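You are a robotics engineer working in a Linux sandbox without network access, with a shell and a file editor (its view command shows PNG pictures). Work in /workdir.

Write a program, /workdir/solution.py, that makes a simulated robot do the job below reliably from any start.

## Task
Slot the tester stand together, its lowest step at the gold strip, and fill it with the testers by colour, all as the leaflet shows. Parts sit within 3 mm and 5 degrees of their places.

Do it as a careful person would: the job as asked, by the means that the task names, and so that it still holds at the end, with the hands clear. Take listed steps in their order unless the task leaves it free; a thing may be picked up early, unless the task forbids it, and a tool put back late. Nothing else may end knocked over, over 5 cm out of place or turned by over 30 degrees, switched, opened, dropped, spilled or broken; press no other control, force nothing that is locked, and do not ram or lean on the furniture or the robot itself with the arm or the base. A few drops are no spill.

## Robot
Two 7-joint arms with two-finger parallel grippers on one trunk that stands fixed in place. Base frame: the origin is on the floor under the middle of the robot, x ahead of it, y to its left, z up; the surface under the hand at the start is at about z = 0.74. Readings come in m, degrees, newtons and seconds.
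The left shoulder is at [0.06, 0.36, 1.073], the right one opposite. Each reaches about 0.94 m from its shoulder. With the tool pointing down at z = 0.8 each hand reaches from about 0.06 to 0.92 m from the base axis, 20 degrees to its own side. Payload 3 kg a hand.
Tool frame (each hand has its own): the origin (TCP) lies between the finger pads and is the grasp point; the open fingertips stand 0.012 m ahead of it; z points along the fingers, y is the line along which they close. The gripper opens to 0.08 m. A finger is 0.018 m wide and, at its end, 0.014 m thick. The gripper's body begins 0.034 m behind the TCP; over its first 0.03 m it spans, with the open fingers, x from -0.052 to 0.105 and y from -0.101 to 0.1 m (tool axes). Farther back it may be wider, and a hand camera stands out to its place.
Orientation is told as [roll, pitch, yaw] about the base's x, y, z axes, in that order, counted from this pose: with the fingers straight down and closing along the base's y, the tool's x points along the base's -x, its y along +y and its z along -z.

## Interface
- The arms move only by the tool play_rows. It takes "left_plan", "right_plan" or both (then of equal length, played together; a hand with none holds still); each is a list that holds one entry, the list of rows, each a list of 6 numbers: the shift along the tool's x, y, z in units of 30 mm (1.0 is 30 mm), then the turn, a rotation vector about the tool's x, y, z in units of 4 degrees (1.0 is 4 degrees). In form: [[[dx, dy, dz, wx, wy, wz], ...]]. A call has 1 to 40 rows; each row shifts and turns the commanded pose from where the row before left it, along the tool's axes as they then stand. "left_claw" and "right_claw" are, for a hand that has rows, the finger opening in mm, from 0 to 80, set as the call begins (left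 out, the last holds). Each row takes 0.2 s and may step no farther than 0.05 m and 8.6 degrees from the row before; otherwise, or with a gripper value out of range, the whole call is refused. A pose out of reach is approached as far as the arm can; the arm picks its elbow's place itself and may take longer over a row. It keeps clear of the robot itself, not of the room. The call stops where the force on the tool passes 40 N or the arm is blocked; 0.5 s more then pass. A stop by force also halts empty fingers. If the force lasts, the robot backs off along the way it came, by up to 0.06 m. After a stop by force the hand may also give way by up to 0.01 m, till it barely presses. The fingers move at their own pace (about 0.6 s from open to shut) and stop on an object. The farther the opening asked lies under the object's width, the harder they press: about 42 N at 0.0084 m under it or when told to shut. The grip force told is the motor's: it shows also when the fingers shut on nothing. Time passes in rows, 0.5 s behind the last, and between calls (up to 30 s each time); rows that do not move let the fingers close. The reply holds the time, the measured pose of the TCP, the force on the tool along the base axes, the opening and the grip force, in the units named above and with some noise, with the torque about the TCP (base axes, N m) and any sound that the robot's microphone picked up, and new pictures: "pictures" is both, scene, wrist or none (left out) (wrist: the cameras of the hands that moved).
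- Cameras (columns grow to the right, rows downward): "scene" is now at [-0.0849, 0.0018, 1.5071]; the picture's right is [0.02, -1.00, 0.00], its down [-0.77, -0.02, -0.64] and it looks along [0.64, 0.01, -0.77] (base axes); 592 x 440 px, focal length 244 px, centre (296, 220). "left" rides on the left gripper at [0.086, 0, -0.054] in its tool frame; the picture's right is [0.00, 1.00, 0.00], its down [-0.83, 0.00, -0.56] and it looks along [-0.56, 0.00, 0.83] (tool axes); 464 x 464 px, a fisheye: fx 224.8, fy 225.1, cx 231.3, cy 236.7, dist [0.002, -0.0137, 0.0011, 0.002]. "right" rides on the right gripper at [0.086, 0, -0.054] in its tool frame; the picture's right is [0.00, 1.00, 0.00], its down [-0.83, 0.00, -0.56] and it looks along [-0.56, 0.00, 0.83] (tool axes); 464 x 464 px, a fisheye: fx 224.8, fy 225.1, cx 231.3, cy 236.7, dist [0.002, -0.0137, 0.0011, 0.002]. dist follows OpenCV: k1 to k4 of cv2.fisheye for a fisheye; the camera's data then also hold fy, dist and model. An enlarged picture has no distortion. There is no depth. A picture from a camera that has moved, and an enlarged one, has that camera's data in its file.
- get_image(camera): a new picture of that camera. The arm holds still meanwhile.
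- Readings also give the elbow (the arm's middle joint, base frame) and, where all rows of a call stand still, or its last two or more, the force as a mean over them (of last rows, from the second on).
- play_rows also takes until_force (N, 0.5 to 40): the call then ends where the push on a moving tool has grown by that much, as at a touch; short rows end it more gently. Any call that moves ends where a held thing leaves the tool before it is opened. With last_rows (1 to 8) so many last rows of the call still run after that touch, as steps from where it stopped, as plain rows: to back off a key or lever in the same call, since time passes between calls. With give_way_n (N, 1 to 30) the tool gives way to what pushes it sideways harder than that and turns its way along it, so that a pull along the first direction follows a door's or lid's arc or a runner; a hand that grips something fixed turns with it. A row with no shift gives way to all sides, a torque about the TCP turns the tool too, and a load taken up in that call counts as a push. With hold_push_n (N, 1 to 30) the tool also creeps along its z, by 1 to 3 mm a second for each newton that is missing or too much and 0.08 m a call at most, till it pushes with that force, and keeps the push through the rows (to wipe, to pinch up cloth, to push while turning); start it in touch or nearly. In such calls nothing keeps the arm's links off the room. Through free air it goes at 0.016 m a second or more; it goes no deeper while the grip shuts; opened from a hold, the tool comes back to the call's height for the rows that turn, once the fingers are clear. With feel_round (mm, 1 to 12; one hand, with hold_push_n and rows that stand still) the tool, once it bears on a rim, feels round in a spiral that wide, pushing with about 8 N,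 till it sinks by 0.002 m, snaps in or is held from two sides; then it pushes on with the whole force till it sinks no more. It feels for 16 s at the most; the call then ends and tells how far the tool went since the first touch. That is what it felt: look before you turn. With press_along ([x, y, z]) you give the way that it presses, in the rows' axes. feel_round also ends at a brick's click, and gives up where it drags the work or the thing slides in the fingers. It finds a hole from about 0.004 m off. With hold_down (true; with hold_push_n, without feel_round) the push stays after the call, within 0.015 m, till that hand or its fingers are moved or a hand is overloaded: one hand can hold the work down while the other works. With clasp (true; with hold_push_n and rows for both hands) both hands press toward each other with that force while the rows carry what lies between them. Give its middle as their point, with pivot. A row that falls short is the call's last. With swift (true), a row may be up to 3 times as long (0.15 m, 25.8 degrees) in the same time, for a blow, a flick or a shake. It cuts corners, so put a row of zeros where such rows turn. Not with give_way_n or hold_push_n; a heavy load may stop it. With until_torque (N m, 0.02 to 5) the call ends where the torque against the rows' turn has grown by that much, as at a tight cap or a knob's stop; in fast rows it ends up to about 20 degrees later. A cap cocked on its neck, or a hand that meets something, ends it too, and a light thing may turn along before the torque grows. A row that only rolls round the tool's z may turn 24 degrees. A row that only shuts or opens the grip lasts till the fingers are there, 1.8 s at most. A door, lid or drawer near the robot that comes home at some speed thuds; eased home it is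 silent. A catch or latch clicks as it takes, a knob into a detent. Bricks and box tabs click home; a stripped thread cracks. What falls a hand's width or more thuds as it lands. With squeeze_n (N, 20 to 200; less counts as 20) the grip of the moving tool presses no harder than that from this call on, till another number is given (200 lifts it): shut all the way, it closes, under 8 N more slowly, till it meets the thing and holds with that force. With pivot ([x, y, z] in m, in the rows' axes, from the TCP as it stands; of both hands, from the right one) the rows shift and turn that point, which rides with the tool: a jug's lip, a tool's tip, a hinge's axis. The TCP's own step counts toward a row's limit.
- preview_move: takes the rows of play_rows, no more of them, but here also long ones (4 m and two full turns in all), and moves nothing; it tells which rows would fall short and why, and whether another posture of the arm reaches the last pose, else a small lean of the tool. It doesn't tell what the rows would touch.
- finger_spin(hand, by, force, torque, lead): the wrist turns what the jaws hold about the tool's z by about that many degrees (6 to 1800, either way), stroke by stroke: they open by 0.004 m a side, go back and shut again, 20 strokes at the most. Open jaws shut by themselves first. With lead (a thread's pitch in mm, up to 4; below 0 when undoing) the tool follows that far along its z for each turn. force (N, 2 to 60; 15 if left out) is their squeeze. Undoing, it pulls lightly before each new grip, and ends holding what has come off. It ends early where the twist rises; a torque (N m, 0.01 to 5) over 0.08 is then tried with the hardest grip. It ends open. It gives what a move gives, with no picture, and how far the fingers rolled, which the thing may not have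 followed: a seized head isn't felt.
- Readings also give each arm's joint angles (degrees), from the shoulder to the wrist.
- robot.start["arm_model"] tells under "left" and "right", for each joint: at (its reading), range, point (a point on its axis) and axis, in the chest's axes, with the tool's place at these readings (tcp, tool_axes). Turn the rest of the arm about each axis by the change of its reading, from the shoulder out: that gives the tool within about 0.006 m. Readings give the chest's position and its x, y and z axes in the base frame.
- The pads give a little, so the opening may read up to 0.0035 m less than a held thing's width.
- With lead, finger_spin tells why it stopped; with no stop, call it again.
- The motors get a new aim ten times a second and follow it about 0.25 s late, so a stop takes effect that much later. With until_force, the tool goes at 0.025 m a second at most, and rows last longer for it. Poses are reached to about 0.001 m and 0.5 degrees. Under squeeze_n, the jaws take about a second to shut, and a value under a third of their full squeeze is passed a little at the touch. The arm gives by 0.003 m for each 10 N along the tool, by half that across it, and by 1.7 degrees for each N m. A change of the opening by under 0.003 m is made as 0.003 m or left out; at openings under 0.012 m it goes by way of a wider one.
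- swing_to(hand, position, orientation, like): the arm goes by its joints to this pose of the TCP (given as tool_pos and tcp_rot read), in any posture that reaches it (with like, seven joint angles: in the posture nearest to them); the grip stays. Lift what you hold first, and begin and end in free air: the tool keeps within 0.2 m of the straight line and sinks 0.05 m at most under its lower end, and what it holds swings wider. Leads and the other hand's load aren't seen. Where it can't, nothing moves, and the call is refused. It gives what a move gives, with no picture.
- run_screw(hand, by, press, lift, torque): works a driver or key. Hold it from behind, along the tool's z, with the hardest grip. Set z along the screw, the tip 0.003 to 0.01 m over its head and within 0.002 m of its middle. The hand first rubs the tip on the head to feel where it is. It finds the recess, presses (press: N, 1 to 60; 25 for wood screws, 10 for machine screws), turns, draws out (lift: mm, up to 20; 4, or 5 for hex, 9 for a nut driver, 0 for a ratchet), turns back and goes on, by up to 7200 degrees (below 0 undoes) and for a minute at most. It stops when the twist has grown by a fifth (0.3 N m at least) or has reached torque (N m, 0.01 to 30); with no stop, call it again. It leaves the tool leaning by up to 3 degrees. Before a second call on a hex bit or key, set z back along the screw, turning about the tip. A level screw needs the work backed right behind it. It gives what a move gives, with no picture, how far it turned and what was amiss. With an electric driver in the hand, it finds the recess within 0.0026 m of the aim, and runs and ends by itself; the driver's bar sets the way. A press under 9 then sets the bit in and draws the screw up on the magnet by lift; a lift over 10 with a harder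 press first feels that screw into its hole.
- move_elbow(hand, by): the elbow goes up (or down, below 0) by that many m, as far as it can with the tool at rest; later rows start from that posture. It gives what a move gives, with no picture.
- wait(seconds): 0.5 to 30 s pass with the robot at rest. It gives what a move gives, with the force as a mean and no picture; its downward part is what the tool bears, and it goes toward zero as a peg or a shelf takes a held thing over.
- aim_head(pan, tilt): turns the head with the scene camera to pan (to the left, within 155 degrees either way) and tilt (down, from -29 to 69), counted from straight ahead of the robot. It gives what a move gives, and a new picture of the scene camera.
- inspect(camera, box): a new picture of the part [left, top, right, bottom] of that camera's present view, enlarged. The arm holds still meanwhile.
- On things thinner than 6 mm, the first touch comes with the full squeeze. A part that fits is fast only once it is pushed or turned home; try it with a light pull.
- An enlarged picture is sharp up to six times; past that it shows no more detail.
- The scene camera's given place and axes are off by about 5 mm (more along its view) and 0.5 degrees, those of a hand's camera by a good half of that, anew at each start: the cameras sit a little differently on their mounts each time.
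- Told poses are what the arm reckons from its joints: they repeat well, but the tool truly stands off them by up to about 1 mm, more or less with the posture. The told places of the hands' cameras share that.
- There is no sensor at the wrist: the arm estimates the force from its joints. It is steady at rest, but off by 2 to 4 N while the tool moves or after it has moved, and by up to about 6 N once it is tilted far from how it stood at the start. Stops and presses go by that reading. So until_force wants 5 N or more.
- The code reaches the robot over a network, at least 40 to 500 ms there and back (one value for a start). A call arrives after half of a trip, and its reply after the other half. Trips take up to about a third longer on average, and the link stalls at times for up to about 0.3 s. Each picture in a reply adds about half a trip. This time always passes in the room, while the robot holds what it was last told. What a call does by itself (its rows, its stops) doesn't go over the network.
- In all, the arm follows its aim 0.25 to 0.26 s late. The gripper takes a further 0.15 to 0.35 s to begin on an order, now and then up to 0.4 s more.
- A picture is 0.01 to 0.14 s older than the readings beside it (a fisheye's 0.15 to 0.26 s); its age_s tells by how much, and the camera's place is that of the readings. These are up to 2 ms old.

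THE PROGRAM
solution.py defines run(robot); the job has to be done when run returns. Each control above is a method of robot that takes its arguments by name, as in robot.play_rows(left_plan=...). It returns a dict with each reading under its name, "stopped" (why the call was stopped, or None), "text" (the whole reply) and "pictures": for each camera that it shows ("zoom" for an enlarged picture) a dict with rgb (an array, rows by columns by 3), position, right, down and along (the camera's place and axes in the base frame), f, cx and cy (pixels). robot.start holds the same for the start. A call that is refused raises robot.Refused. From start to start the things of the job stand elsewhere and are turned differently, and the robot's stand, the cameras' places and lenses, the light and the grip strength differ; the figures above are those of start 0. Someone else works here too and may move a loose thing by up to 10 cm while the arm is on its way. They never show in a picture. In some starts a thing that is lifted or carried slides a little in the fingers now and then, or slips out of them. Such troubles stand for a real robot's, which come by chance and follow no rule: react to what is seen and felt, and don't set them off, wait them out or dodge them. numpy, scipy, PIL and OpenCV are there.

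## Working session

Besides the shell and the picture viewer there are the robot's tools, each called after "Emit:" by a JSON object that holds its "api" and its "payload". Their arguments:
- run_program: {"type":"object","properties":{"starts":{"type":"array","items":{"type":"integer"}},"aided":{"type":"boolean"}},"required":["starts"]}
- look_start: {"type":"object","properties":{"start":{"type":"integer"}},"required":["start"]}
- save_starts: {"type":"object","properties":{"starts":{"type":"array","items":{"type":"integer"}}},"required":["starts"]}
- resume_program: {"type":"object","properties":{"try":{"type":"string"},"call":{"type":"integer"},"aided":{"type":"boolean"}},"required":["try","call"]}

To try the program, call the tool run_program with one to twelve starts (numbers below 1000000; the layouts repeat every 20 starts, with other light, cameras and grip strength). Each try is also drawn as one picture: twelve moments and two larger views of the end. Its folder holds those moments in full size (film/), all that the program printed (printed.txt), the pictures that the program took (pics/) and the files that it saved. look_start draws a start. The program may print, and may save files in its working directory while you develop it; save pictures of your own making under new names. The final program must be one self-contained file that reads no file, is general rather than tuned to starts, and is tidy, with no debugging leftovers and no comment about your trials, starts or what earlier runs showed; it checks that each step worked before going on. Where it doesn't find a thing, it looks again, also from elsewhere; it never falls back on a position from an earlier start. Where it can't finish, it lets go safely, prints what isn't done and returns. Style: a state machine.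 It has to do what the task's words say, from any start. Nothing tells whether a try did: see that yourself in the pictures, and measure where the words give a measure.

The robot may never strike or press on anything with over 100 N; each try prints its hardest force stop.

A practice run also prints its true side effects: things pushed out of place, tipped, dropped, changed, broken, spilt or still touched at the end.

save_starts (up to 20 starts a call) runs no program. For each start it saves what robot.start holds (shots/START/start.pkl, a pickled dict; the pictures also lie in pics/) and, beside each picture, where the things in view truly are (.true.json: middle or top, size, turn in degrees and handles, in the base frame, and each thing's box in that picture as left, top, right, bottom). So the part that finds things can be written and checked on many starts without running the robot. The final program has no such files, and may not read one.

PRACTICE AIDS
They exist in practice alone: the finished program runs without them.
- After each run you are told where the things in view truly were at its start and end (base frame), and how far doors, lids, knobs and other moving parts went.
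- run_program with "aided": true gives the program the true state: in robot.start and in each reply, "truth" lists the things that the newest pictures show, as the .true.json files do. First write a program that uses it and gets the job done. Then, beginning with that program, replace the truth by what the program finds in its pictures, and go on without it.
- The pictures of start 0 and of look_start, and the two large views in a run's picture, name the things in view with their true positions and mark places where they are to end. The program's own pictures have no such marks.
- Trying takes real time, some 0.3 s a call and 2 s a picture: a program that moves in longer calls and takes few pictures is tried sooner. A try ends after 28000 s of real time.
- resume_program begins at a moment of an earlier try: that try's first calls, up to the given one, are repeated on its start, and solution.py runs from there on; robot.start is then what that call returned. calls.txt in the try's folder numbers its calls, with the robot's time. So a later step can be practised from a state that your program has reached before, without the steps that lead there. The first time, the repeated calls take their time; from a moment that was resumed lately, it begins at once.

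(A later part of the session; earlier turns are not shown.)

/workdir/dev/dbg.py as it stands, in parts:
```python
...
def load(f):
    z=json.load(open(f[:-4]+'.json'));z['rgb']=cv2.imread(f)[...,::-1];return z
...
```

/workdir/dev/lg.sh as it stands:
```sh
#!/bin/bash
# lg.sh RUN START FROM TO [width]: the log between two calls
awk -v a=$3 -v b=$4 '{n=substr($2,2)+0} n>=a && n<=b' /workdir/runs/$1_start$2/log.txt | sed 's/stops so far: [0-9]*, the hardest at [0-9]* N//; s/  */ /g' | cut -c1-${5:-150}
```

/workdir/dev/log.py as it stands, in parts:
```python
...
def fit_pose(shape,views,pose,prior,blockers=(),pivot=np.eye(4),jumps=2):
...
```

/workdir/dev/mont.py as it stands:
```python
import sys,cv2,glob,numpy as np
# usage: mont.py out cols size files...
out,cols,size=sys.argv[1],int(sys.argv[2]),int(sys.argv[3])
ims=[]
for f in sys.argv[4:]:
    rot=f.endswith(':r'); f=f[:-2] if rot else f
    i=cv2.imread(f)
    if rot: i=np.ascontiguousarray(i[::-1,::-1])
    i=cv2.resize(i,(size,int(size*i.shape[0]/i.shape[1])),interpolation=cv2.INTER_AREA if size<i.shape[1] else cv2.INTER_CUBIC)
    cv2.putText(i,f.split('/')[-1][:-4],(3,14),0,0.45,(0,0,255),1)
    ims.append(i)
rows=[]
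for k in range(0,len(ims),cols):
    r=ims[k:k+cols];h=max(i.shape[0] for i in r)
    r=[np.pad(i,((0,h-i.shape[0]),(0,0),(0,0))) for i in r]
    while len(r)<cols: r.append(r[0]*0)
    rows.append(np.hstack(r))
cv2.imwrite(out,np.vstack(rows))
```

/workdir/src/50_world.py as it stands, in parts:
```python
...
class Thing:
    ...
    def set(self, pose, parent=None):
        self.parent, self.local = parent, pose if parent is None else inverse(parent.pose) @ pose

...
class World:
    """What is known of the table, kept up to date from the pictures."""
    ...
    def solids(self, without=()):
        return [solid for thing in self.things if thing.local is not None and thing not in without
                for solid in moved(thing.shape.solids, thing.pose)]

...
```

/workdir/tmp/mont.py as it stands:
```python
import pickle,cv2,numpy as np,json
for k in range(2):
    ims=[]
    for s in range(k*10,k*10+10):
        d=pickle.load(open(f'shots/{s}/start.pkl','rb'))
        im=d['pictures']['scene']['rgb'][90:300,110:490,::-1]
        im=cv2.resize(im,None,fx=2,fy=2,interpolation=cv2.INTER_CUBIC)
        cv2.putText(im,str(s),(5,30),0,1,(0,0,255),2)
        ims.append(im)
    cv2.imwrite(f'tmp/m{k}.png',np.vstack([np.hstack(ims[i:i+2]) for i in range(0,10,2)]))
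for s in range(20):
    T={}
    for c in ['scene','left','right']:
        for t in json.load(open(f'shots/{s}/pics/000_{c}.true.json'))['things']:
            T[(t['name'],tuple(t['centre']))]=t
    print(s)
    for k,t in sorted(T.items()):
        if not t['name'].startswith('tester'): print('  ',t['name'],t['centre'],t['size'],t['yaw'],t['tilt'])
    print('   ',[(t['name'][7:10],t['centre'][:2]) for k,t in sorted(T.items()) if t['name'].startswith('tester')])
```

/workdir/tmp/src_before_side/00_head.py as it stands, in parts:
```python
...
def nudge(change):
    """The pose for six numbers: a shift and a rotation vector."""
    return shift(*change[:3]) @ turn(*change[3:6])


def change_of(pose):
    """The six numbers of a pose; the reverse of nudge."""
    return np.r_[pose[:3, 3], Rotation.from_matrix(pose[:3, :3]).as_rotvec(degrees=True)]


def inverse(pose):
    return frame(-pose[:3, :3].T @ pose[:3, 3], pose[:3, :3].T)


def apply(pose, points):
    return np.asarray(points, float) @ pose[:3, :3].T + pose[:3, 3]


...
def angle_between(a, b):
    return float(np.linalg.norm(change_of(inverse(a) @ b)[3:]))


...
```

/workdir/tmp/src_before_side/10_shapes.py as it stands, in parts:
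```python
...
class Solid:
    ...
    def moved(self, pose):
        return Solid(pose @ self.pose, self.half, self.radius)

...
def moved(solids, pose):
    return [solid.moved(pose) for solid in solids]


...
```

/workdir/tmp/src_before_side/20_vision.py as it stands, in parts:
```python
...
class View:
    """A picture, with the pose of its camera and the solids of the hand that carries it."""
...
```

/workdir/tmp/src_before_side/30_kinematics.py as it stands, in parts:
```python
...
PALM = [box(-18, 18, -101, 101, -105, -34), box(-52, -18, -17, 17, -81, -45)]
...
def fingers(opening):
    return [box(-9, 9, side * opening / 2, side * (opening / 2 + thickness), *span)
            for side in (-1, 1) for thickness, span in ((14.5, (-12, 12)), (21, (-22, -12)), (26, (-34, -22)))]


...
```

```bash
cd /workdir && cat dev/dbg.py | head -30; cat > tmp/hold.py <<'E'
exec(open('/workdir/dev/dbg.py').read())
import re
np.set_printoptions(precision=1,suppress=True,linewidth=200)
W=World(); T={t.name:t for t in W.things}
for name in sys.argv[2:]:
  print(name)
  for d in sorted(glob.glob('/workdir/runs/%s_*'%sys.argv[1])):
    log=open(d+'/log.txt').read().split('\n')
    for l in log:
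        if 'SLIDE '+name in l:
            n=int(l.split()[1][1:])
            fs=[f for f in sorted(glob.glob(d+'/st_*.pkl')) if int(f[-7:-4])<n]
            # the state at the look after the slide holds the estimate used for it
            cand=[f for f in fs if int(f[-7:-4])>=n-2]
            st=pickle.load(open(cand[0],'rb'))
            pose,par=[(p,q) for k,p,q in st['things'] if k==name][0]
            tool=st['tools'][par][0]
            loc=inverse(pose)@tool  # tool in the thing's frame
            ny=loc[:3,1]*np.sign(loc[1,1])
            print(d[-3:],par[0],'OK ' if 'True' in l else 'BAD','tcp in thing',loc[:3,3],'yaw %.2f roll %.2f'%(np.degrees(-ny[0]),np.degrees(ny[2])),l.split('miss')[1])
E
python3 tmp/hold.py 022 "header sign" "cross brace"
```

```text
import sys,glob,json,pickle
exec(''.join(open(f).read() for f in sorted(glob.glob('/workdir/src/*.py'))))
def load(f):
    z=json.load(open(f[:-4]+'.json'));z['rgb']=cv2.imread(f)[...,::-1];return z
def overlay(view,items,scale=2,blockers=(),im=None):
    if im is None: im=cv2.resize((view.rgb[...,::-1]*255).astype(np.uint8),None,fx=scale,fy=scale,interpolation=cv2.INTER_CUBIC)
    for shape,pose,col in items:
        P,_=shape.edges(apply(inverse(pose),view.eye)); P=apply(pose,P)
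        ok=np.ones(len(P),bool)
        for s in list(blockers)+view.hand: ok&=~s.hides(view.eye,P+unit(view.eye-P),-0.2)
        for u in (view.pixels(P[ok])+0.5)*scale-0.5:
            if 0<=u[0]<im.shape[1]-1 and 0<=u[1]<im.shape[0]-1: im[int(u[1]+.5),int(u[0]+.5)]=col
    return im
def tpose(t,dz):
    return shift(*(np.array(t['centre'])*1000+[0,0,dz]))@turn(z=t['yaw'])
def truth(s):
    T=json.load(open(f'/workdir/shots/{s%20}/pics/000_scene.true.json'))['things']
    N=['plinth','cheek1','cheek2','brace','sign','white','yellow','green','pshelf','brown','red','orange','blue','bshelf','pink','purple']
    dz={'plinth':13,'cheek1':-60.5,'cheek2':-60.5,'brace':-20,'sign':-55,'pshelf':-6,'bshelf':-6}
    out={n:tpose(t,dz.get(n,0)) for n,t in zip(N,T)}
    for n in out:
        if n not in dz: out[n][2,3]=740
    return out
header sign
112 r OK  tcp in thing [-54.4   0.4  88.7] yaw 0.41 roll 0.05  -0.2 fails 0
113 r OK  tcp in thing [-54.3  -0.2  86.5] yaw 0.10 roll 0.12  0.8 fails 0
114 r OK  tcp in thing [-54.1   0.1  88.3] yaw 0.14 roll 0.08  0.6 fails 0
115 r BAD tcp in thing [-56.3   0.6  86.7] yaw 0.47 roll -0.15  22.1 fails 0
115 r BAD tcp in thing [-56.6   0.4  86.5] yaw 0.53 roll -0.23  21.9 fails 1
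115 r BAD tcp in thing [-56.2   0.5  86.5] yaw 0.52 roll -0.18  20.7 fails 2
115 r BAD tcp in thing [-56.3   0.7  86.4] yaw 0.51 roll -0.10  14.6 fails 3
115 r BAD tcp in thing [-56.4   0.6  86.4] yaw 0.33 roll -0.08  26.5 fails 4
115 r OK  tcp in thing [-56.4   0.8  86.5] yaw 0.61 roll -0.09  0.3 fails 5
116 r OK  tcp in thing [-55.3  -0.4  88.1] yaw 0.21 roll 0.07  0.8 fails 0
117 r OK  tcp in thing [-54.4  -0.   86.8] yaw 0.20 roll 0.14  0.1 fails 0
118 r OK  tcp in thing [-55.5  -0.5  87.8] yaw -0.05 roll 0.21  1.3 fails 0
119 r BAD tcp in thing [-54.8  -0.9  87.6] yaw -0.43 roll -0.20  22.5 fails 0
119 r BAD tcp in thing [-54.9  -0.9  87.1] yaw -0.52 roll -0.16  22.0 fails 1
119 r BAD tcp in thing [-55.2  -1.1  87.5] yaw -0.57 roll -0.20  22.0 fails 2
119 r BAD tcp in thing [-55.1  -0.5  87.1] yaw -0.33 roll -0.27  22.0 fails 3
119 r BAD tcp in thing [-54.9  -1.   87. ] yaw -0.73 roll -0.36  21.6 fails 4
119 r BAD tcp in thing [-55.1  -0.8  86.8] yaw -0.50 roll -0.28  22.5 fails 5
119 r OK  tcp in thing [-54.5  -0.5  86.9] yaw -0.24 roll -0.48  0.7 fails 6
121 r OK  tcp in thing [-53.5  -0.   87.5] yaw 0.08 roll 0.33  1.5 fails 0
126 r OK  tcp in thing [-53.9   0.5  86.1] yaw -0.16 roll -0.07  0.5 fails 0
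129 r OK  tcp in thing [-54.3   0.2  87.3] yaw 0.20 roll 0.07  1.0 fails 0
cross brace
112 r OK  tcp in thing [-51.3   0.2  30.5] yaw 0.11 roll 1.54  -1.9 fails 0
113 r BAD tcp in thing [-50.6   0.1  29.9] yaw 0.25 roll 1.22  19.4 fails 0
113 r OK  tcp in thing [-50.5   0.1  29.9] yaw 0.13 roll 1.55  -1.6 fails 1
114 r OK  tcp in thing [-49.8  -0.   30.6] yaw -0.13 roll 0.65  -2.0 fails 0
115 r OK  tcp in thing [-51.5   0.2  30.2] yaw 0.29 roll -0.17  0.6 fails 0
116 r OK  tcp in thing [-51.   -0.2  30.1] yaw 0.15 roll 0.02  -1.1 fails 0
117 r OK  tcp in thing [-50.8  -0.1  30.5] yaw 0.24 roll 0.41  -0.5 fails 0
118 l BAD tcp in thing [-51.4  -0.1  29.7] yaw -0.08 roll -0.41  18.3 fails 0
118 l OK  tcp in thing [-51.6  -0.1  29.5] yaw -0.06 roll -0.50  -0.9 fails 1
119 r OK  tcp in thing [-49.9  -0.2  30.2] yaw 0.21 roll -0.78  0.4 fails 0
120 r BAD tcp in thing [-50.2  -0.4  29.6] yaw -0.05 roll -0.15  10.5 fails 0
120 r BAD tcp in thing [-50.6  -0.2  30.5] yaw -0.03 roll 0.15  31.2 fails 1
120 r BAD tcp in thing [-50.3  -0.1  29. ] yaw -0.04 roll 0.25  24.8 fails 6
120 r BAD tcp in thing [-51.4  -0.6  27.1] yaw -0.25 roll 0.85  29.2 fails 7
121 r OK  tcp in thing [-49.5  -0.4  29.8] yaw -0.31 roll 0.49  -1.0 fails 0
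126 r OK  tcp in thing [-50.4  -0.7  30. ] yaw -0.18 roll -0.88  -0.7 fails 0
129 r OK  tcp in thing [-50.4  -0.   29.9] yaw -0.05 roll 0.60  -0.7 fails 0
```

```bash
cd /workdir && python3 dev/mont.py tmp/m.png 2 700 runs/022_start120/ov_111.jpg runs/022_start120/ov_117.jpg runs/022_start120/ov_122.jpg runs/022_start120/ov_133.jpg; ls runs/022_start119/pics | sed -n 1,24p | tr '\n' ' '; sed -n 1,12p runs/022_start119/calls.txt | cut -c1-150; cat tmp/crop.py | head -20; cat tmp/st.py
```

```text
000_left.json 000_left.png 000_right.json 000_right.png 000_scene.json 000_scene.png 004_scene.json 004_scene.png 005_zoom.json 005_zoom.png 006_zoom.json 006_zoom.png 010_left.json 010_left.png 013_left.json 013_left.png 015_left.json 015_left.png 021_right.json 021_right.png 024_right.json 024_right.png 027_right.json 027_right.png 1 4.3 s swing_to
2 8.5 s swing_to
3 9.7 s aim_head
4 10.1 s inspect
5 10.4 s inspect
6 15.7 s swing_to
7 18.7 s swing_to
8 19.9 s play_rows
9 22.6 s swing_to
10 23.8 s play_rows
11 26.6 s swing_to
12 27.8 s play_rows
# rectified close views of held / standing testers
exec(open('/workdir/dev/dbg.py').read())
def view_of(d,n):
    import os
    S=pickle.load(open(f'{d}/st_{n:03d}.pkl','rb'))
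    fs=sorted(f for f in glob.glob(f'{d}/pics/*_left.json')+glob.glob(f'{d}/pics/*_right.json') if not os.path.basename(f).startswith('000'))
    sts=sorted(int(os.path.basename(f)[3:-4]) for f in glob.glob(f'{d}/st_*.pkl'))
    f=fs[len(fs)-len(sts)+sts.index(n)] if len(fs)!=len(sts) else fs[sts.index(n)]; side='left' if 'left' in os.path.basename(f) else 'right'
    tool=S['tools'][side][0]; eye=apply(tool,[86,0,-54]); e=np.linalg.norm(np.array(json.load(open(f))['position'])*1000-eye)
    assert e<2,(e,len(fs),len(sts))
    return View(load(f[:-5]+'.png'),S['corr'][side],moved(fingers(S['tools'][side][1])+PALM,tool)),S,side
def rect(v,pose,k=7):
    e=apply(inverse(pose),v.eye); w=unit(np.array([-e[1],e[0],0]))
    g=grid(np.arange(100,-16,-1/k),np.arange(-24,24,1/k)); P=apply(pose,g[:,1:]*w+g[:,:1]*[0,0,1])
    im=(sample(v.rgb,v.pixels(P).reshape(116*k,48*k,2))[...,::-1]*255).astype(np.uint8).copy()
    return im,lambda p:(lambda r,n:(lambda q:np.c_[(q@w+24)*k,(100-q[:,2])*k])(e+r*(-(e@n)/(r@n))[:,None]))(p-e,np.cross(w,[0,0,1]))
if __name__=='__main__':
    ims=[]
    for a in sys.argv[1:]:
        d,n,name=a.split(':'); v,S,side=view_of('runs/'+d,int(n)); pose=[p for t,p,_ in S['things'] if t.startswith(name)][0]
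# load a Job from a job_###.pkl (offline)
exec(open('/workdir/dev/dbg.py').read())
np.set_printoptions(precision=1,suppress=True,linewidth=200)
class R:
    class Refused(Exception): pass
def set_arm(a,pose,gap=None):
    j=a.chain.solve([pose])[0][0]; ang=Rotation.from_matrix((pose@inverse(DOWN))[:3,:3]).as_euler('xyz',degrees=True)
    a.link.reply=dict(a.link.reply,**{a.side+'_tool_pos':pose[:3,3]/1000,a.side+'_tcp_rot':ang,a.side+'_joint angles':j}); a.aim=pose
    if gap is not None: a.link.reply[a.side+'_finger_gap']=gap/1000
def job_of(d,n):
    st=pickle.load(open(f'/workdir/runs/{d}/job_{n:03d}.pkl','rb')); s=int(d.split('start')[1])%20
    r=R(); r.start=pickle.load(open(f'/workdir/shots/{s}/start.pkl','rb')); r.start.update(st['start']); J=Job(r)
    nm=lambda p:getattr(p,'name',getattr(p,'side',None)); P={nm(x):x for x in J.world.things+J.arms}; P[None]=None
    for k,(l,p,f) in st['things'].items(): P[k].local,P[k].parent,P[k].grasped,P[k].grip=l,P[p],l,(P[k].grips or [None])[0]
    for a,c,m in zip(J.arms,st['corr'],st['aim']): a.camera_correction=c; set_arm(a,m)
    J.scene_correction,J.world.table,J.workplace=st['scene'],st['table'].reshape(-1,2),st['workplace']
    return J,P
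```

View /workdir/tmp/m.png

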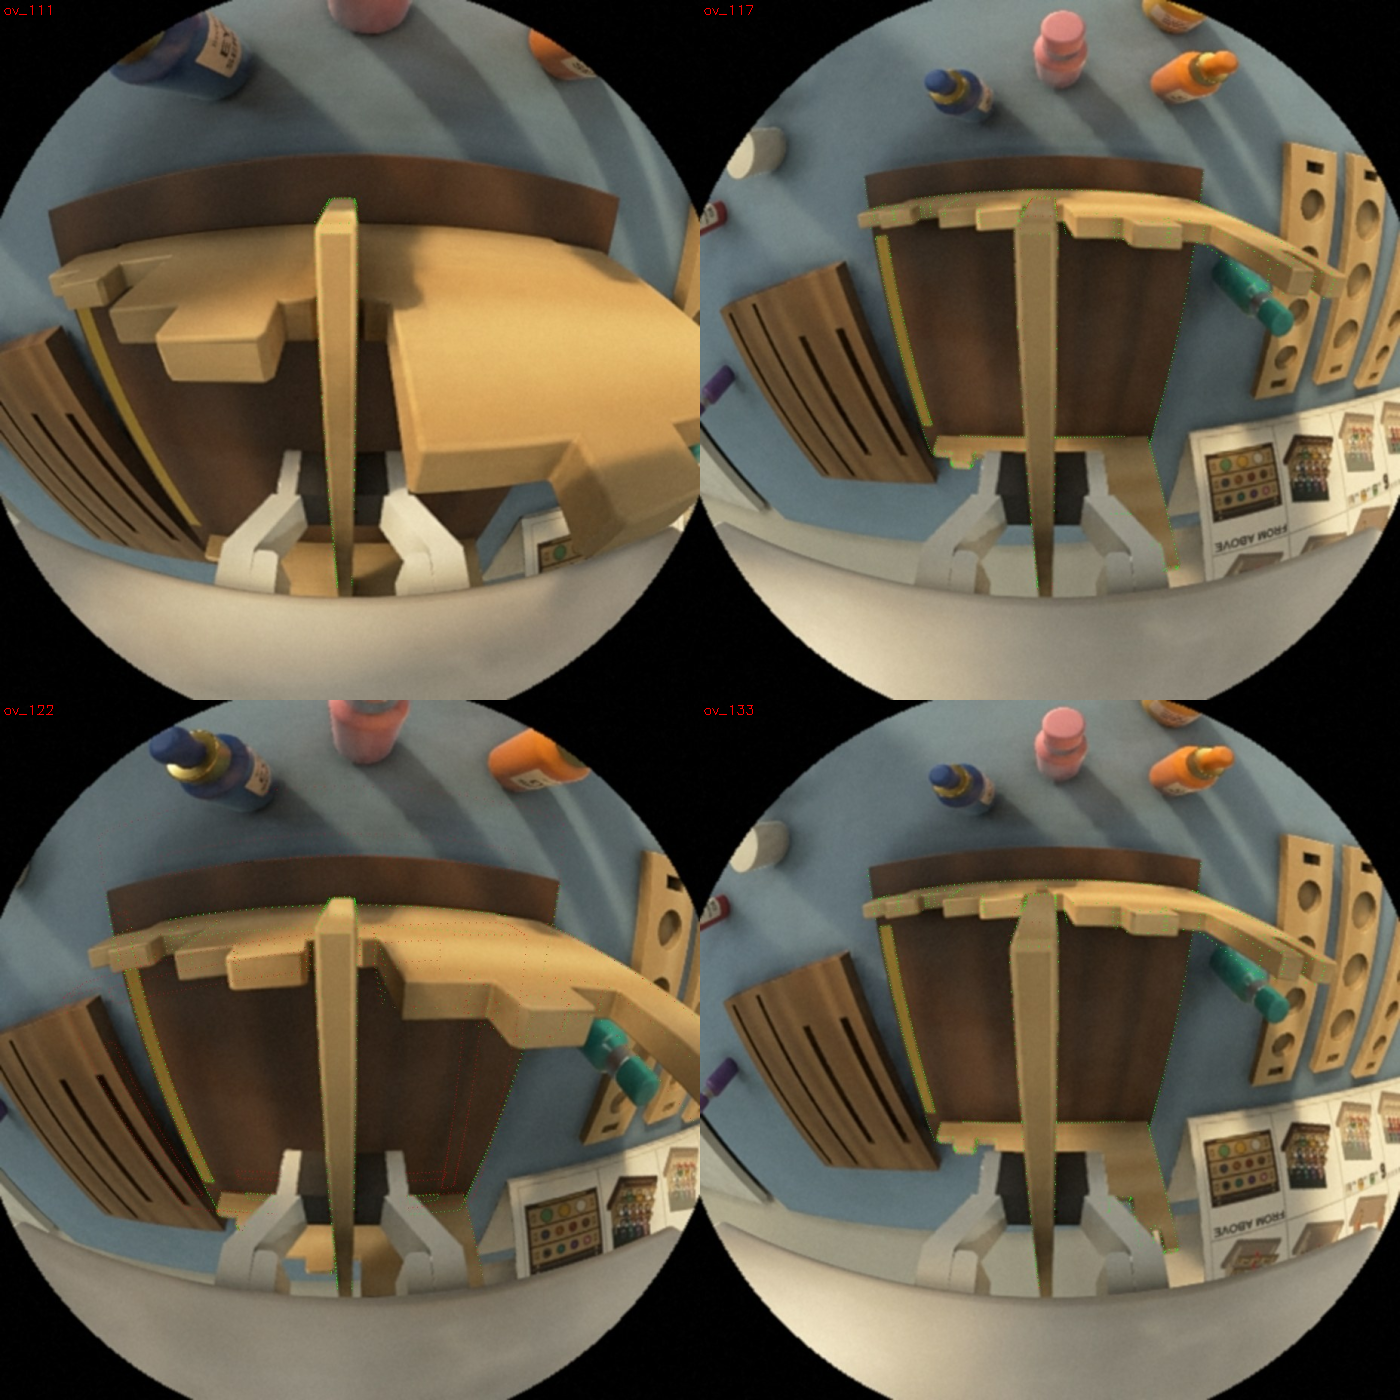

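```bash
cd /workdir && cat > tmp/pic.py <<'E'
exec(open('/workdir/dev/dbg.py').read())
import os,re
_idx={}
def own_view(d,n,side):
    S=pickle.load(open(f'{d}/st_{n:03d}.pkl','rb')); tool=S['tools'][side][0]
    if (d,side) not in _idx:
        fs=sorted(f for f in glob.glob(f'{d}/pics/*_{side}.json') if not os.path.basename(f).startswith('000'))
        ns=[int(l.split()[-1]) for l in open(d+'/log.txt') if 'LOOK '+side in l]
        _idx[d,side]=dict(zip(ns,fs[len(fs)-len(ns):]))
    f=_idx[d,side][n]; p=load(f[:-5]+'.png')
    assert np.linalg.norm(np.array(p['position'])*1000-apply(tool,[86,0,-54]))<2
    return View(p,S['corr'][side],moved(fingers(S['tools'][side][1])+PALM,tool)),S
def world_of(S):
    W=World(); T={t.name:t for t in W.things}
    for k,p,q in S['things']: T[k].local=p
    for k,p,q in S['things']:
        if q in('plinth','rack') and p is not None: T[k].set(p,T[q])
    return W,T
E
cat > tmp/hold2.py <<'E'
exec(open('/workdir/tmp/pic.py').read())
np.set_printoptions(precision=2,suppress=True,linewidth=200)
def ends(pose,tool,z):  # y of the notches from the pad plane
    return apply(inverse(tool)@pose,[[-108,0,z],[108,0,z]])[:,1]*np.sign((inverse(pose)@tool)[1,1])
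for name in sys.argv[2:]:
  print(name)
  for d in sorted(glob.glob('/workdir/runs/%s_*'%sys.argv[1])):
    log=open(d+'/log.txt').read().split('\n')
    for i,l in enumerate(log):
        if 'SLIDE '+name in l:
            side={'l':'left','r':'right'}[l.split(name)[1].split()[0]]
            ns=[int(x.split()[-1]) for x in log[:i] if 'LOOK '+side in x][-3:]
            S=pickle.load(open(f'{d}/st_{ns[2]:03d}.pkl','rb')); W,T=world_of(S); t=T[name]; z=14 if 'sign' in name else 20
            local=inverse(S['tools'][side][0])@t.pose
            out=[]
            for n in ns[:2]:
                v,S2=own_view(d,n,side); tool=S2['tools'][side][0]
                g=min(t.grips,key=lambda g:angle_between(inverse(g.tool),local))
                sq=nudge(change_of(local@g.tool)*(1,0,1,0,1,0))@inverse(g.tool)
                f=fit_pose(t.shape,[v],tool@sq,(0,0.8,0,0.25,0,0.25),W.solids([t]),inverse(sq),jumps=1)
                out.append('%s q%.2f'%(ends(f.pose,tool,z),f.quality))
            print(d[-3:],side[0],'OK ' if 'True' in l else 'BAD','used',ends(tool@local,tool,z),'own',*out)
E
python3 tmp/hold2.py 022 "header sign" "cross brace"
```

```text
header sign
112 r OK  used [-0.04 -1.58] own [0.32 0.26] q0.82 [0.27 0.23] q0.89
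113 r OK  used [ 0.1  -0.28] own [0.44 0.34] q0.68 [0.29 0.2 ] q0.76
114 r OK  used [-0.02 -0.55] own [0.32 0.26] q0.47 [0.17 0.14] q0.91
115 r BAD used [ 0.02 -1.76] own [0.07 0.04] q0.77 [0.24 0.2 ] q0.83
115 r BAD used [ 0.32 -1.66] own [-0.02 -0.02] q0.39 [0.48 0.35] q0.68
115 r BAD used [ 0.16 -1.79] own [0.13 0.15] q0.34 [0.26 0.17] q0.63
115 r BAD used [-0.1  -2.02] own [ 0.11 -0.41] q0.33 [0.05 0.08] q0.60
115 r BAD used [-0.18 -1.42] own [ 0.32 -0.1 ] q0.42 [-0.1  -0.26] q0.42
115 r OK  used [-0.17 -2.46] own [ 0.25 -0.3 ] q0.32 [-0.02 -0.61] q0.39
116 r OK  used [ 0.45 -0.34] own [0.64 0.38] q0.84 [0.5  0.27] q0.97
117 r OK  used [ 0.02 -0.76] own [0.07 0.15] q0.68 [0.4  0.33] q0.51
118 r OK  used [0.14 0.32] own [0.35 0.43] q0.90 [0.19 0.4 ] q0.91
119 r BAD used [0.81 2.43] own [0.39 0.28] q0.68 [0.51 0.35] q0.76
119 r BAD used [0.61 2.55] own [0.55 0.41] q0.67 [0.3 0.2] q0.69
119 r BAD used [0.83 2.99] own [0.36 0.26] q0.40 [0.55 0.35] q0.49
119 r BAD used [0.57 1.8 ] own [0.43 0.18] q0.37 [0.35 0.27] q0.43
119 r BAD used [0.75 3.5 ] own [0.48 0.38] q0.29 [0.24 0.17] q0.34
119 r BAD used [0.68 2.55] own [0.48 0.27] q0.52 [0.34 0.49] q0.72
119 r OK  used [0.9  1.81] own [0.15 0.52] q0.25 [0.37 0.6 ] q0.66
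121 r OK  used [-0.3  -0.61] own [-0.23 -0.19] q0.74 [-0.08 -0.12] q0.74
126 r OK  used [-0.53  0.07] own [-0.53 -0.29] q0.56 [-0.45 -0.26] q0.73
129 r OK  used [-0.08 -0.82] own [-0.12 -0.15] q0.66 [-0.01 -0.05] q0.87
cross brace
112 r OK  used [-0.35 -0.77] own [ 0.2  -0.57] q0.85 [ 0.18 -0.34] q0.79
113 r BAD used [-0.07 -1.02] own [ 0.13 -0.5 ] q0.39 [0.34 0.33] q0.46
113 r OK  used [-0.28 -0.78] own [ 0.5  -0.03] q0.25 [0.2  0.34] q0.44
114 r OK  used [-0.21  0.29] own [0.48 0.26] q0.97 [0.13 0.16] q0.78
115 r OK  used [ 0.15 -0.94] own [-0.11 -1.04] q0.49 [ 0.1  -0.88] q0.92
116 r OK  used [ 0.37 -0.18] own [-0.08 -0.65] q0.39 [ 0.39 -0.05] q0.49
117 r OK  used [ 0.24 -0.65] own [ 0.37 -0.34] q0.38 [ 0.38 -0.67] q0.47
118 l BAD used [0.05 0.36] own [0.16 1.25] q0.91 [-0.1   0.15] q0.47
118 l OK  used [0.17 0.4 ] own [-0.1  0. ] q0.47 [-0.02  0.3 ] q0.88
119 r OK  used [ 0.57 -0.23] own [ 0.18 -0.46] q0.76 [ 0.27 -0.37] q0.88
120 r BAD used [0.4  0.58] own [0.03 0.46] q0.24 [0.36 0.54] q0.65
120 r BAD used [0.17 0.29] own [0.29 0.41] q0.61 [0.2  0.41] q0.97
120 r BAD used [0.06 0.22] own [0.26 0.64] q0.24 [0.1  0.21] q0.83
120 r BAD used [0.29 1.24] own [0.3  1.44] q0.86 [0.45 1.67] q0.83
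121 r OK  used [-0.04  1.13] own [0.24 0.46] q0.46 [0.17 0.73] q0.42
126 r OK  used [0.69 1.35] own [0.12 0.38] q0.20 [0.36 0.98] q0.62
129 r OK  used [-0.14  0.05] own [0.22 0.1 ] q1.00 [0.09 0.01] q0.93
```

```bash
cd /workdir && dev/lg.sh 022 120 140 210 130 | grep -vE "fit |LOOK|SIDE" | tail -60; cat src/25_finding.py
```

```text
254.5 #165 play_ r 1 {'until_force': 9} [539. -9.3 862.9] [ 0. -1.5 -6.8] F [-0.4 -1.9 1.9] gap 5.4 
255.5 #166 play_ r 2 [538.9 -9.2 863.1] [ 0. -1.5 -6.8] F [-0.4 -1.7 1.8] gap 5.4 
255.5 #166 find plinth True [588.1 -25.5 766. -6.7] near
257.4 #167 play_ l 2 [ 360. 600.4 1129.8] [ 0.1 -27.9 -72. ] F [ 1. -1.3 1.2] gap 5.8 
259.3 #169 play_ r 2 [540.1 -8.8 854.1] [ 0.1 -2. -6.8] F [ 0.4 -0.8 2. ] gap 5.4 
261.3 #170 play_ r 2 {'until_force': 9} [541.3 -9. 833. ] [-0.2 -1.6 -6.7] F [ 3.2 -1. -1.3] gap 5.4 STOP the force on the tool ch
262.3 #171 play_ r 2 [541. -9.2 833.4] [ 0.2 -1.9 -6.7] F [ 3. -0.7 -1.2] gap 5.4 
263.4 #172 play_ l 2 [ 360.1 600.4 1129.8] [ 0.1 -27.9 -72. ] F [ 2.3 -0.6 1.9] gap 5.8 
263.4 #173 SLIDE cross brace r False end-home [ 1.8 0.1 25.4] miss 24.8 fails 6
266.0 #174 play_ r 6 [540.1 -9.9 893.4] [ 0.3 -2. -6.7] F [ 1.6 -0.4 -1.8] gap 5.4 
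266.0 #174 STATE failed cross brace
266.0 #174 STATE choose
266.0 #174 STATE put cross brace right turn 0 grip [0] seating True
266.9 #175 play_ r 1 [540.1 -10.2 936.9] [ 0.3 -1.9 -6.7] F [ 0.5 -0.2 -0.5] gap 5.4 
267.7 #176 swing r 0 [540.2 -10. 937.4] [ 0.3 -2. -6.8] F [ 0.1 -0.3 -0.2] gap 5.4 
268.8 #177 play_ r 2 [540.2 -9.9 937.4] [ 0.3 -2. -6.8] F [ 0.1 -0.1 -0.2] gap 5.4 
270.3 #178 play_ l 2 [ 360. 600.4 1129.8] [ 0.1 -27.9 -72. ] F [ 1.9 -1.6 0.9] gap 5.8 
270.3 #179 SLID cross brace [-0.6 0.1 -3.8 0.7 5.8 0. ]
272.4 #180 play_ r 3 [539.3 -8.9 879.6] [ 1.1 -7.3 -6.9] F [-0.3 -1.9 0.6] gap 5.4 
273.8 #181 play_ r 1 {'until_force': 9} [539.5 -9.3 858.9] [ 1.1 -7.2 -6.9] F [ 1. -0.9 0.9] gap 5.4 
274.8 #182 play_ r 2 [539.4 -9.4 859.1] [ 1.1 -7.2 -6.9] F [ 1. -0.8 0.9] gap 5.4 
274.8 #182 find plinth True [588.2 -25.2 766. -6.8] near
276.7 #183 play_ l 2 [ 360. 600.7 1129.7] [ 0.1 -27.9 -72. ] F [ 1.7 -1.5 0.5] gap 5.8 
278.7 #185 play_ r 2 [537.2 -9.1 852. ] [ 1. -6.7 -6.9] F [ 2.3 -0.5 0.1] gap 5.4 
280.6 #186 play_ r 2 {'until_force': 9} [537.8 -9.1 833.3] [ 0.7 -6.4 -7.1] F [ 1.4 -0.6 0.7] gap 5.4 STOP the force on the tool c
281.6 #187 play_ r 2 [536.8 -9.2 833.4] [ 0.7 -6.8 -7.1] F [ 1. -1. 0.] gap 5.4 
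282.7 #188 play_ l 2 [ 359.9 600.7 1129.7] [ 0.1 -27.9 -72. ] F [ 2.3 -1.4 0.4] gap 5.8 
282.7 #189 SLIDE cross brace r False end-home [-1.3 0.2 27.6] miss 29.2 fails 7
285.5 #190 play_ r 6 [536.7 -9.8 892.2] [ 0.9 -6.9 -7.1] F [ 0.2 -1.2 -2.3] gap 5.4 
285.5 #190 STATE failed cross brace
285.5 #190 STATE choose
285.5 #190 STATE put cross brace right turn 0 grip [0] seating True
286.4 #191 play_ r 1 [537. -10.1 936.2] [ 0.9 -6.9 -7.2] F [ 0.4 1.2 -1.1] gap 5.4 
287.2 #192 swing r 0 [539.6 -9.7 935. ] [ 1. -8.1 -7.6] F [-0.5 0.2 -0.5] gap 5.4 
288.3 #193 play_ r 2 [539.5 -9.9 935.2] [ 1. -8.1 -7.5] F [-0.5 0.2 -0.6] gap 5.4 
288.3 #193 find plinth False near
288.3 #193 STATE failed cross brace
288.3 #193 STATE choose
288.3 #193 STATE put cross brace right turn 0 grip [0] seating True
290.1 #194 swing r 0 [539.7 -9.9 910.7] [ 1. -8.2 -7.5] F [-0.5 0.3 1. ] gap 5.4 
291.2 #195 play_ r 2 [539.7 -10. 910.2] [ 1. -8.1 -7.5] F [-0.3 0.3 0.6] gap 5.4 
291.2 #195 find plinth False near
291.2 #195 STATE failed cross brace
291.2 #195 STATE choose
291.2 #195 STATE put cross brace right turn 0 grip [0] seating True
293.0 #196 play_ r 1 [539.9 -10.4 935. ] [ 0.9 -8.1 -7.6] F [ 0.1 0.8 -0.6] gap 5.4 
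293.8 #197 swing r 0 [540.1 -10.2 935.2] [ 1. -8.1 -7.5] F [ 0. 0.8 -0.2] gap 5.4 
294.9 #198 play_ r 2 [540.1 -10.2 935.1] [ 1. -8.1 -7.5] F [-0.1 0.8 -0.1] gap 5.4 
294.9 #198 find plinth False near
294.9 #198 STATE failed cross brace
294.9 #198 STATE choose
294.9 #198 STATE put cross brace right turn 0 grip [0] seating True
296.7 #199 swing r 0 [540.3 -9.9 909.6] [ 1. -8.2 -7.5] F [ 0.8 -0.7 0.9] gap 5.4 
297.7 #200 play_ r 2 [540.2 -10. 909.9] [ 1. -8.1 -7.5] F [ 0.6 -0.5 0.7] gap 5.4 
297.7 #200 find plinth False near
297.7 #200 STATE failed cross brace
297.7 #200 STATE choose
297.7 #200 STATE finish
303.7 #201 swing r 0 [ 359.8 -600.1 1130.2] [ 0. -27.8 71.6] F [ 1. -0.6 -1.9] gap 5.4 
303.7 #201 STATE report

# ---------------------------------------------------------------------------------------------------
# Finding things, by colour first
# ---------------------------------------------------------------------------------------------------

CELL = 4.0


@dataclass
class Looks:
    """How a thing shows on the table: patches of (materials, weight, points) that count for or against it."""
    shape: Shape
    rest: np.ndarray  # the shape's pose over its spot on the table
    yaws: range
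    patches: list

    def __post_init__(self):
        self.patches = [(names.split(), weight, np.array(points, float)) for names, weight, points in self.patches]

    def matches(self, view, area, count):
        """The spots within the area, a convex outline, where the patches suit a picture best."""
        rim = int(max(np.hypot(*points[:, :2].T).max() for _, _, points in self.patches) / CELL) + 2
        xs, ys = (np.arange(low - rim * CELL, high + rim * CELL, CELL) for low, high in zip(area.min(0), area.max(0)))
        rows, columns = len(xs) - 2 * rim, len(ys) - 2 * rim
        scores = np.zeros((len(self.yaws), rows, columns), np.float32)
        for materials, weight, points in self.patches:
            for z in np.unique(points[:, 2]):
                pixels = view.pixels(grid(xs, ys, [TABLE_Z + z])).reshape(len(xs), len(ys), 2)
                layer = sample(view.share(materials), pixels) * np.float32(weight / len(points))
                for score, yaw in zip(scores, self.yaws):
                    for i, j in (apply(turn(z=yaw), points[points[:, 2] == z])[:, :2] / CELL).round().astype(int) + rim:
                        score += layer[i:i + rows, j:j + columns]
        inside = cv2.fillConvexPoly(np.zeros_like(scores[0]), ((area - area.min(0))[:, ::-1] / CELL).astype(np.int32), 1)
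        best, best_yaw = scores.max(0) * inside, scores.argmax(0)
        for _ in range(count):
            i, j = np.unravel_index(best.argmax(), best.shape)
            if best[i, j] > 0.2:
                yield shift(xs[i + rim], ys[j + rim], TABLE_Z) @ turn(z=self.yaws[best_yaw[i, j]])
            cv2.circle(best, (int(j), int(i)), int(30 / CELL), -1, -1)

    def score(self, views, spot, blockers):
        """How well the patches suit all the pictures, leaving out what is hidden."""
        total = 0.0
        for materials, weight, points in self.patches:
            points = apply(spot, points)
            shares = np.concatenate([sample(view.share(materials), view.pixels(points)[None])[0][view.shows(points, blockers)]
                                     for view in views])
            total += weight * shares.sum() / max(len(shares), 0.5 * len(points))
        return total

    def find(self, views, blockers, area, count=3):
        """All likely places, the best first, as (merit, pose); none of them overlaps a blocker."""
        spots, found = [spot for view in views for spot in self.matches(view, area, count)], []
        scored = sorted(((self.score(views, spot, blockers), spot) for spot in spots), key=lambda item: -item[0])
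        for score, spot in scored:
            skin = apply(spot @ self.rest, self.shape.skin)
            known = any(np.linalg.norm((spot @ self.rest - pose)[:3, 3]) < 20 for _, pose in found)
            if score > 0.25 and not known and np.mean(clearance(skin[:, None], blockers) < 1) < 0.15:
                fit = fit_pose(self.shape, views, spot @ self.rest, (5, 5, 0, 0, 0, 2.5 * (len(self.yaws) > 1)), blockers,
                               pivot=inverse(self.rest))
                found.append((score * fit.quality * min(1, 0.4 + fit.shown), fit.pose))
        return sorted(found, key=lambda item: -item[0])


def border(x, y, z):
    points = slab(-x, x, -y, y, z)
    return points[(np.abs(points[:, :2]) > (x - 1, y - 1)).any(1)]


def rings(radius, heights, count=6):
    return [(*point, z) for z in heights for point in circle(radius, count)]


def shelf_looks(shape):
    rails = np.r_[slab(-120, 120, -22, -22, 12, 16), slab(-120, 120, 22, 22, 12, 16), slab(-100, 100, 0, 0, 12)]
    return Looks(shape, np.eye(4), range(-90, 90, 4), [("wood yellow", 1, rails), ("wood yellow", -0.7, border(134, 36, 12))])


def tester_looks(shape, materials):
    if shape is POT:
        inside, around = rings(13, (20, 40)) + rings(5, (40,)), rings(34, (20, 40), 10)
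    else:
        inside, around = rings(7, (8, 48)) + rings(2, (76, 83)), rings(27, (8, 48, 83), 8)
    return Looks(shape, np.eye(4), range(1), [(materials, 1.2, inside), (materials, -1, around)])


def lying_looks(shape, materials):
    """A tester on its side, its top toward +x. A label may hide the colour of its lower half."""
    radius, half = shape.radius, shape.height / 2
    if shape is POT:
        top, body = grid([10, 14, 18], [-10, 0, 10], [radius]), grid([-16, -8], [-10, 0, 10], [radius])
    else:
        top, body = grid([31, 35, 39], [-2, 2], [radius]), grid([-39, 3], [-7, 0, 7], [radius])
    around = np.r_[grid([-half, 0, half], [-radius - 14, radius + 14], [radius]), grid([-half - 14, half + 14], [0], [radius])]
    patches = [(materials, 0.6, top), (materials + " white" * (shape is POT), 0.6, body), (materials, -1, around)]
    return Looks(shape, shift(-half, 0, radius) @ turn(y=90), range(0, 360, 8), patches)


def loaded_rack():
    shape = Shape().add(RACK, np.eye(4))
    for part, slot in RACK_SLOTS:
        shape.add(part, slot)
    return shape


PLINTH_LOOKS = Looks(PLINTH, shift(z=26), range(-180, 180, 5), [
    ("walnut brown", 0.7, slab(-125, 125, -85, 102, 26, 30)), ("walnut brown", -0.6, border(150, 127, 26)),
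    ("yellow wood orange", 0.4, slab(-80, 80, -105, -105, 26))])
RACK_LOOKS = Looks(loaded_rack(), shift(z=20), range(-180, 180, 5), [
    ("sign black", 0.6, grid(range(-115, 116, 23), [-75], [35, 60, 108])),
    ("rack wood walnut", 0.5, slab(-125, 125, -50, 85, 20, 30)), ("table shade", -0.5, border(127, 87, 20)),
    ("sign black", -0.6, grid([-140, 140], [-75], [35, 60, 108]))])
LEAFLET_LOOKS = Looks(LEAFLET, np.eye(4), range(-30, 31, 5), [
    ("white grey", 0.6, apply(LEAFLET_FACE, np.r_[grid([0], range(-200, 201, 25), [8]), grid([0], [-205, 205], [30, 60, 90])])),
    ("white grey", -0.6, slab(-14, -14, -200, 200, 0)), ("table shade", 0.2, grid([-10, 10, 30], [-235, 235], [0])),
    ("table shade", -1, apply(LEAFLET_FACE, grid([0], range(-200, 201, 40), [30, 90]))),
    ("walnut brown wood rack sign", 0.5, apply(LEAFLET_FACE, grid([0], range(-180, -39, 20), [45, 60, 75])))])


def shelf_kind(views, pose):
    """The shelf whose pockets suit the pictures best."""
    def quality(pockets, radius):
        rims = Shape()
        for x in pockets:
            rims.rim(circle(radius, 32, (x, 0)), 12)
        return fit_pose(rims, views, pose, (1, 1, 0, 0, 0, 0), jumps=0).quality

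    return POT_SHELF if quality(POT_POCKETS, 21) > quality(BOTTLE_POCKETS, 14.85) else BOTTLE_SHELF


def table_outline(view):
    """The convex outline of the table's top; seen at two levels, so that its side faces are left out."""
    xs, ys = np.arange(100, 1100, CELL), np.arange(-850, 850, CELL)
    levels = [grid(xs, ys, [z]).reshape(len(xs), len(ys), 3) for z in (TABLE_Z, TABLE_Z - 30)]
    outlines = []
    for points in levels:
        blue = sample(view.share(["table", "shade"]), view.pixels(points)) > 0.6
        wide = cv2.morphologyEx(blue.astype(np.uint8), cv2.MORPH_OPEN, np.ones((9, 9), np.uint8))
        outlines.append(cv2.convexHull(points[wide > 0][:, :2].astype(np.float32)))
    return overlap(*outlines)


def overlap(outline, other):
    """The outline of what two convex outlines have in common."""
    corners = cv2.intersectConvexConvex(np.float32(outline), np.float32(other))[1]
    return np.float32(outline) if corners is None else corners[:, 0]
```

```bash
cd /workdir && grep -n -B14 -A6 "STOP the force on the tool passed" runs/022_start129/log.txt | cut -c1-150 | sed 's/  */ /g'; for s in 117 126; do grep -B2 -A3 REFUSED runs/022_start$s/log.txt | cut -c1-330| sed 's/  */ /g'; done; grep -E "pot shelf|look_for" runs/022_start121/log.txt | head -12 | cut -c1-120
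```

```text
112-106.7 #49 STATE draw_plinth
113-108.8 #50 swing l 0 [ 359.3 600.6 1129.7] [ 0. -28.1 -71.8] F [ 1.2 -0.6 -0.7] gap 26.1 
114-111.8 #51 swing r 0 [ 670.7 -455.6 1035. ] [ 0.3 7.3 114.7] F [0.3 0.8 0.5] gap 80.0 
115-114.6 #52 swing r 0 [699.8 107.6 886.1] [ -0.2 35. 179.8] F [-0.6 -0.9 -0.2] gap 80.0 
116-116.6 #53 play_ r 3 {'right_claw': 80.0} [699.7 107.7 886.5] [ -0.2 35. 179.8] F [-0.2 -0.4 -0.3] gap 80.0 
117-116.6 #53 LOOK right 53
118-116.6 #53 fit group1 pr 5.0 d [ 0.8 -0.3 0. 0. -0. 0.3] q 1.00 533 1.0
119-116.6 #53 fit group1 pr 5.0 d [-0.7 -0.6 0. 0. -0. 0.1] q 0.95 340 0.9
120-118.5 #54 play_ r 5 [698.7 107.7 788.5] [ -0.2 35. -179.7] F [ 0.1 0.4 -0.8] gap 80.0 
121-119.7 #55 play_ r 1 {'until_force': 8} [699. 107.9 776.6] [ 0. 35.2 -179.6] F [0.5 0.8 4.8] gap 80.0 
122-120.9 #56 play_ r 3 [699. 107.9 776.5] [ 0. 35.3 -179.6] F [-3.1 -2.2 10.8] gap 80.0 
123-122.0 #57 play_ r 3 [699. 107.9 776.5] [ 0. 35.3 -179.6] F [-3.9 -3.2 13.7] gap 80.0 
124-123.2 #58 play_ r 3 [698.8 107.9 776.5] [ 0. 35.7 -179.7] F [12.4 -2.2 11.6] gap 80.0 
125-124.4 #59 play_ r 3 [694.2 110.6 777.3] [ 0. 36. -179.9] F [17.4 -4.8 17. ] gap 80.0 
126:125.5 #60 play_ r 3 [690.1 113.2 777.8] [ -0.1 35.8 -179.9] F [1.6 0.5 0.7] gap 80.0 STOP the force on the tool passed its limit at 40 N (
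127-125.5 #60 STATE recover
128-125.5 #60 STATE failed teal spray
129-125.5 #60 STATE choose
130-125.5 #60 STATE draw_plinth
131-126.5 #61 play_ r 1 [691.1 112.8 802.3] [ -0.1 35.8 -179.9] F [ 0.8 1.3 -0.3] gap 80.0 stops so far: 1, the hardest at 40 N
132-127.5 #62 swing r 0 [698.5 107.3 886. ] [ 0. 35.2 -179.8] F [ 0.2 0.8 -0.3] gap 80.0 stops so far: 1, the hardest at 40 N
675.5 #318 STATE take orange dropper right turn 15 grip [0] seating True
677.6 #319 play_ r 1 [494.5 -12.5 959.4] [ 0.2 -28. 7.6] F [-0.8 -0.6 0.1] gap 27.0 
677.6 #320 REFUSED swing_to it found no way there; nothing moved
683.8 #321 play_ r 16 [318.2 333.8 963.6] [ 0.1 -20.8 14.3] F [ 0. -1.3 0.5] gap 27.0 right hand out of reach, approached as far as the arm can: row 16 (row 16: the arm would meet the other arm; short by 0.032 m and 1.0 degrees)
683.8 #321 STATE recover
683.8 #321 STATE failed orange dropper
--
702.9 #329 STATE put orange dropper left turn 195 grip [1] seating True
705.0 #330 play_ l 5 [ 293.2 349.1 1034.6] [ 0.1 -27.9 -165. ] F [ 1.1 1.7 -1.7] gap 18.0 
705.0 #331 REFUSED swing_to it found no way there; nothing moved
711.7 #332 play_ l 26 [ 490.2 -62.5 1034.6] [ -0.3 -27.9 -4.3] F [ 1.2 -0.7 1.5] gap 18.0 
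713.0 #333 play_ l 2 [ 489.9 -62.4 1034.3] [ 0. -28. -4.4] F [ 0.9 -0.3 1.2] gap 18.0 
713.0 #333 LOOK left 333
692.4 #394 STATE take green pot left turn 0 grip [5] seating True
694.8 #395 play_ l 5 [ 652.2 11.2 1060. ] [ 0.3 -20.1 -73.8] F [-0.6 -1. -1.9] gap 47.1 
694.8 #396 REFUSED swing_to it found no way there; nothing moved
700.3 #397 play_ l 16 [ 331.4 -313.4 1059.8] [ 0.2 42.1 -179. ] F [0.6 0.8 1.2] gap 47.1 
701.7 #398 play_ l 7 {'left_claw': 52.5} [ 331.3 -313.4 1059.9] [ 0.2 42.1 -179. ] F [0.5 0.8 1.2] gap 52.1 left hand out of reach, approached as far as the arm can: row 1 (row 1: the arm would meet the other arm; short by 0.04 m and 0.0 degrees)
701.7 #398 LOOK left 398
 43.4 #19    find pot shelf False   
 43.4 #19 STATE look_for 
 54.4 #21    find pot shelf False   
 63.4 #24    find pot shelf False   
 72.4 #27    find pot shelf False   
 81.3 #30    find pot shelf True [694.  414.2 740.    0.5]  
312.7 #175 STATE take pot shelf left turn 180 grip [0] seating True
325.9 #182 STATE put pot shelf left turn 180 grip [0] seating True
340.5 #191    SLIDE pot shelf l True end-home [ 0.3 -0.1  0. ] miss 0.6 fails 0
344.6 #193    SEATED pot shelf q 0.91 h 1.4
```

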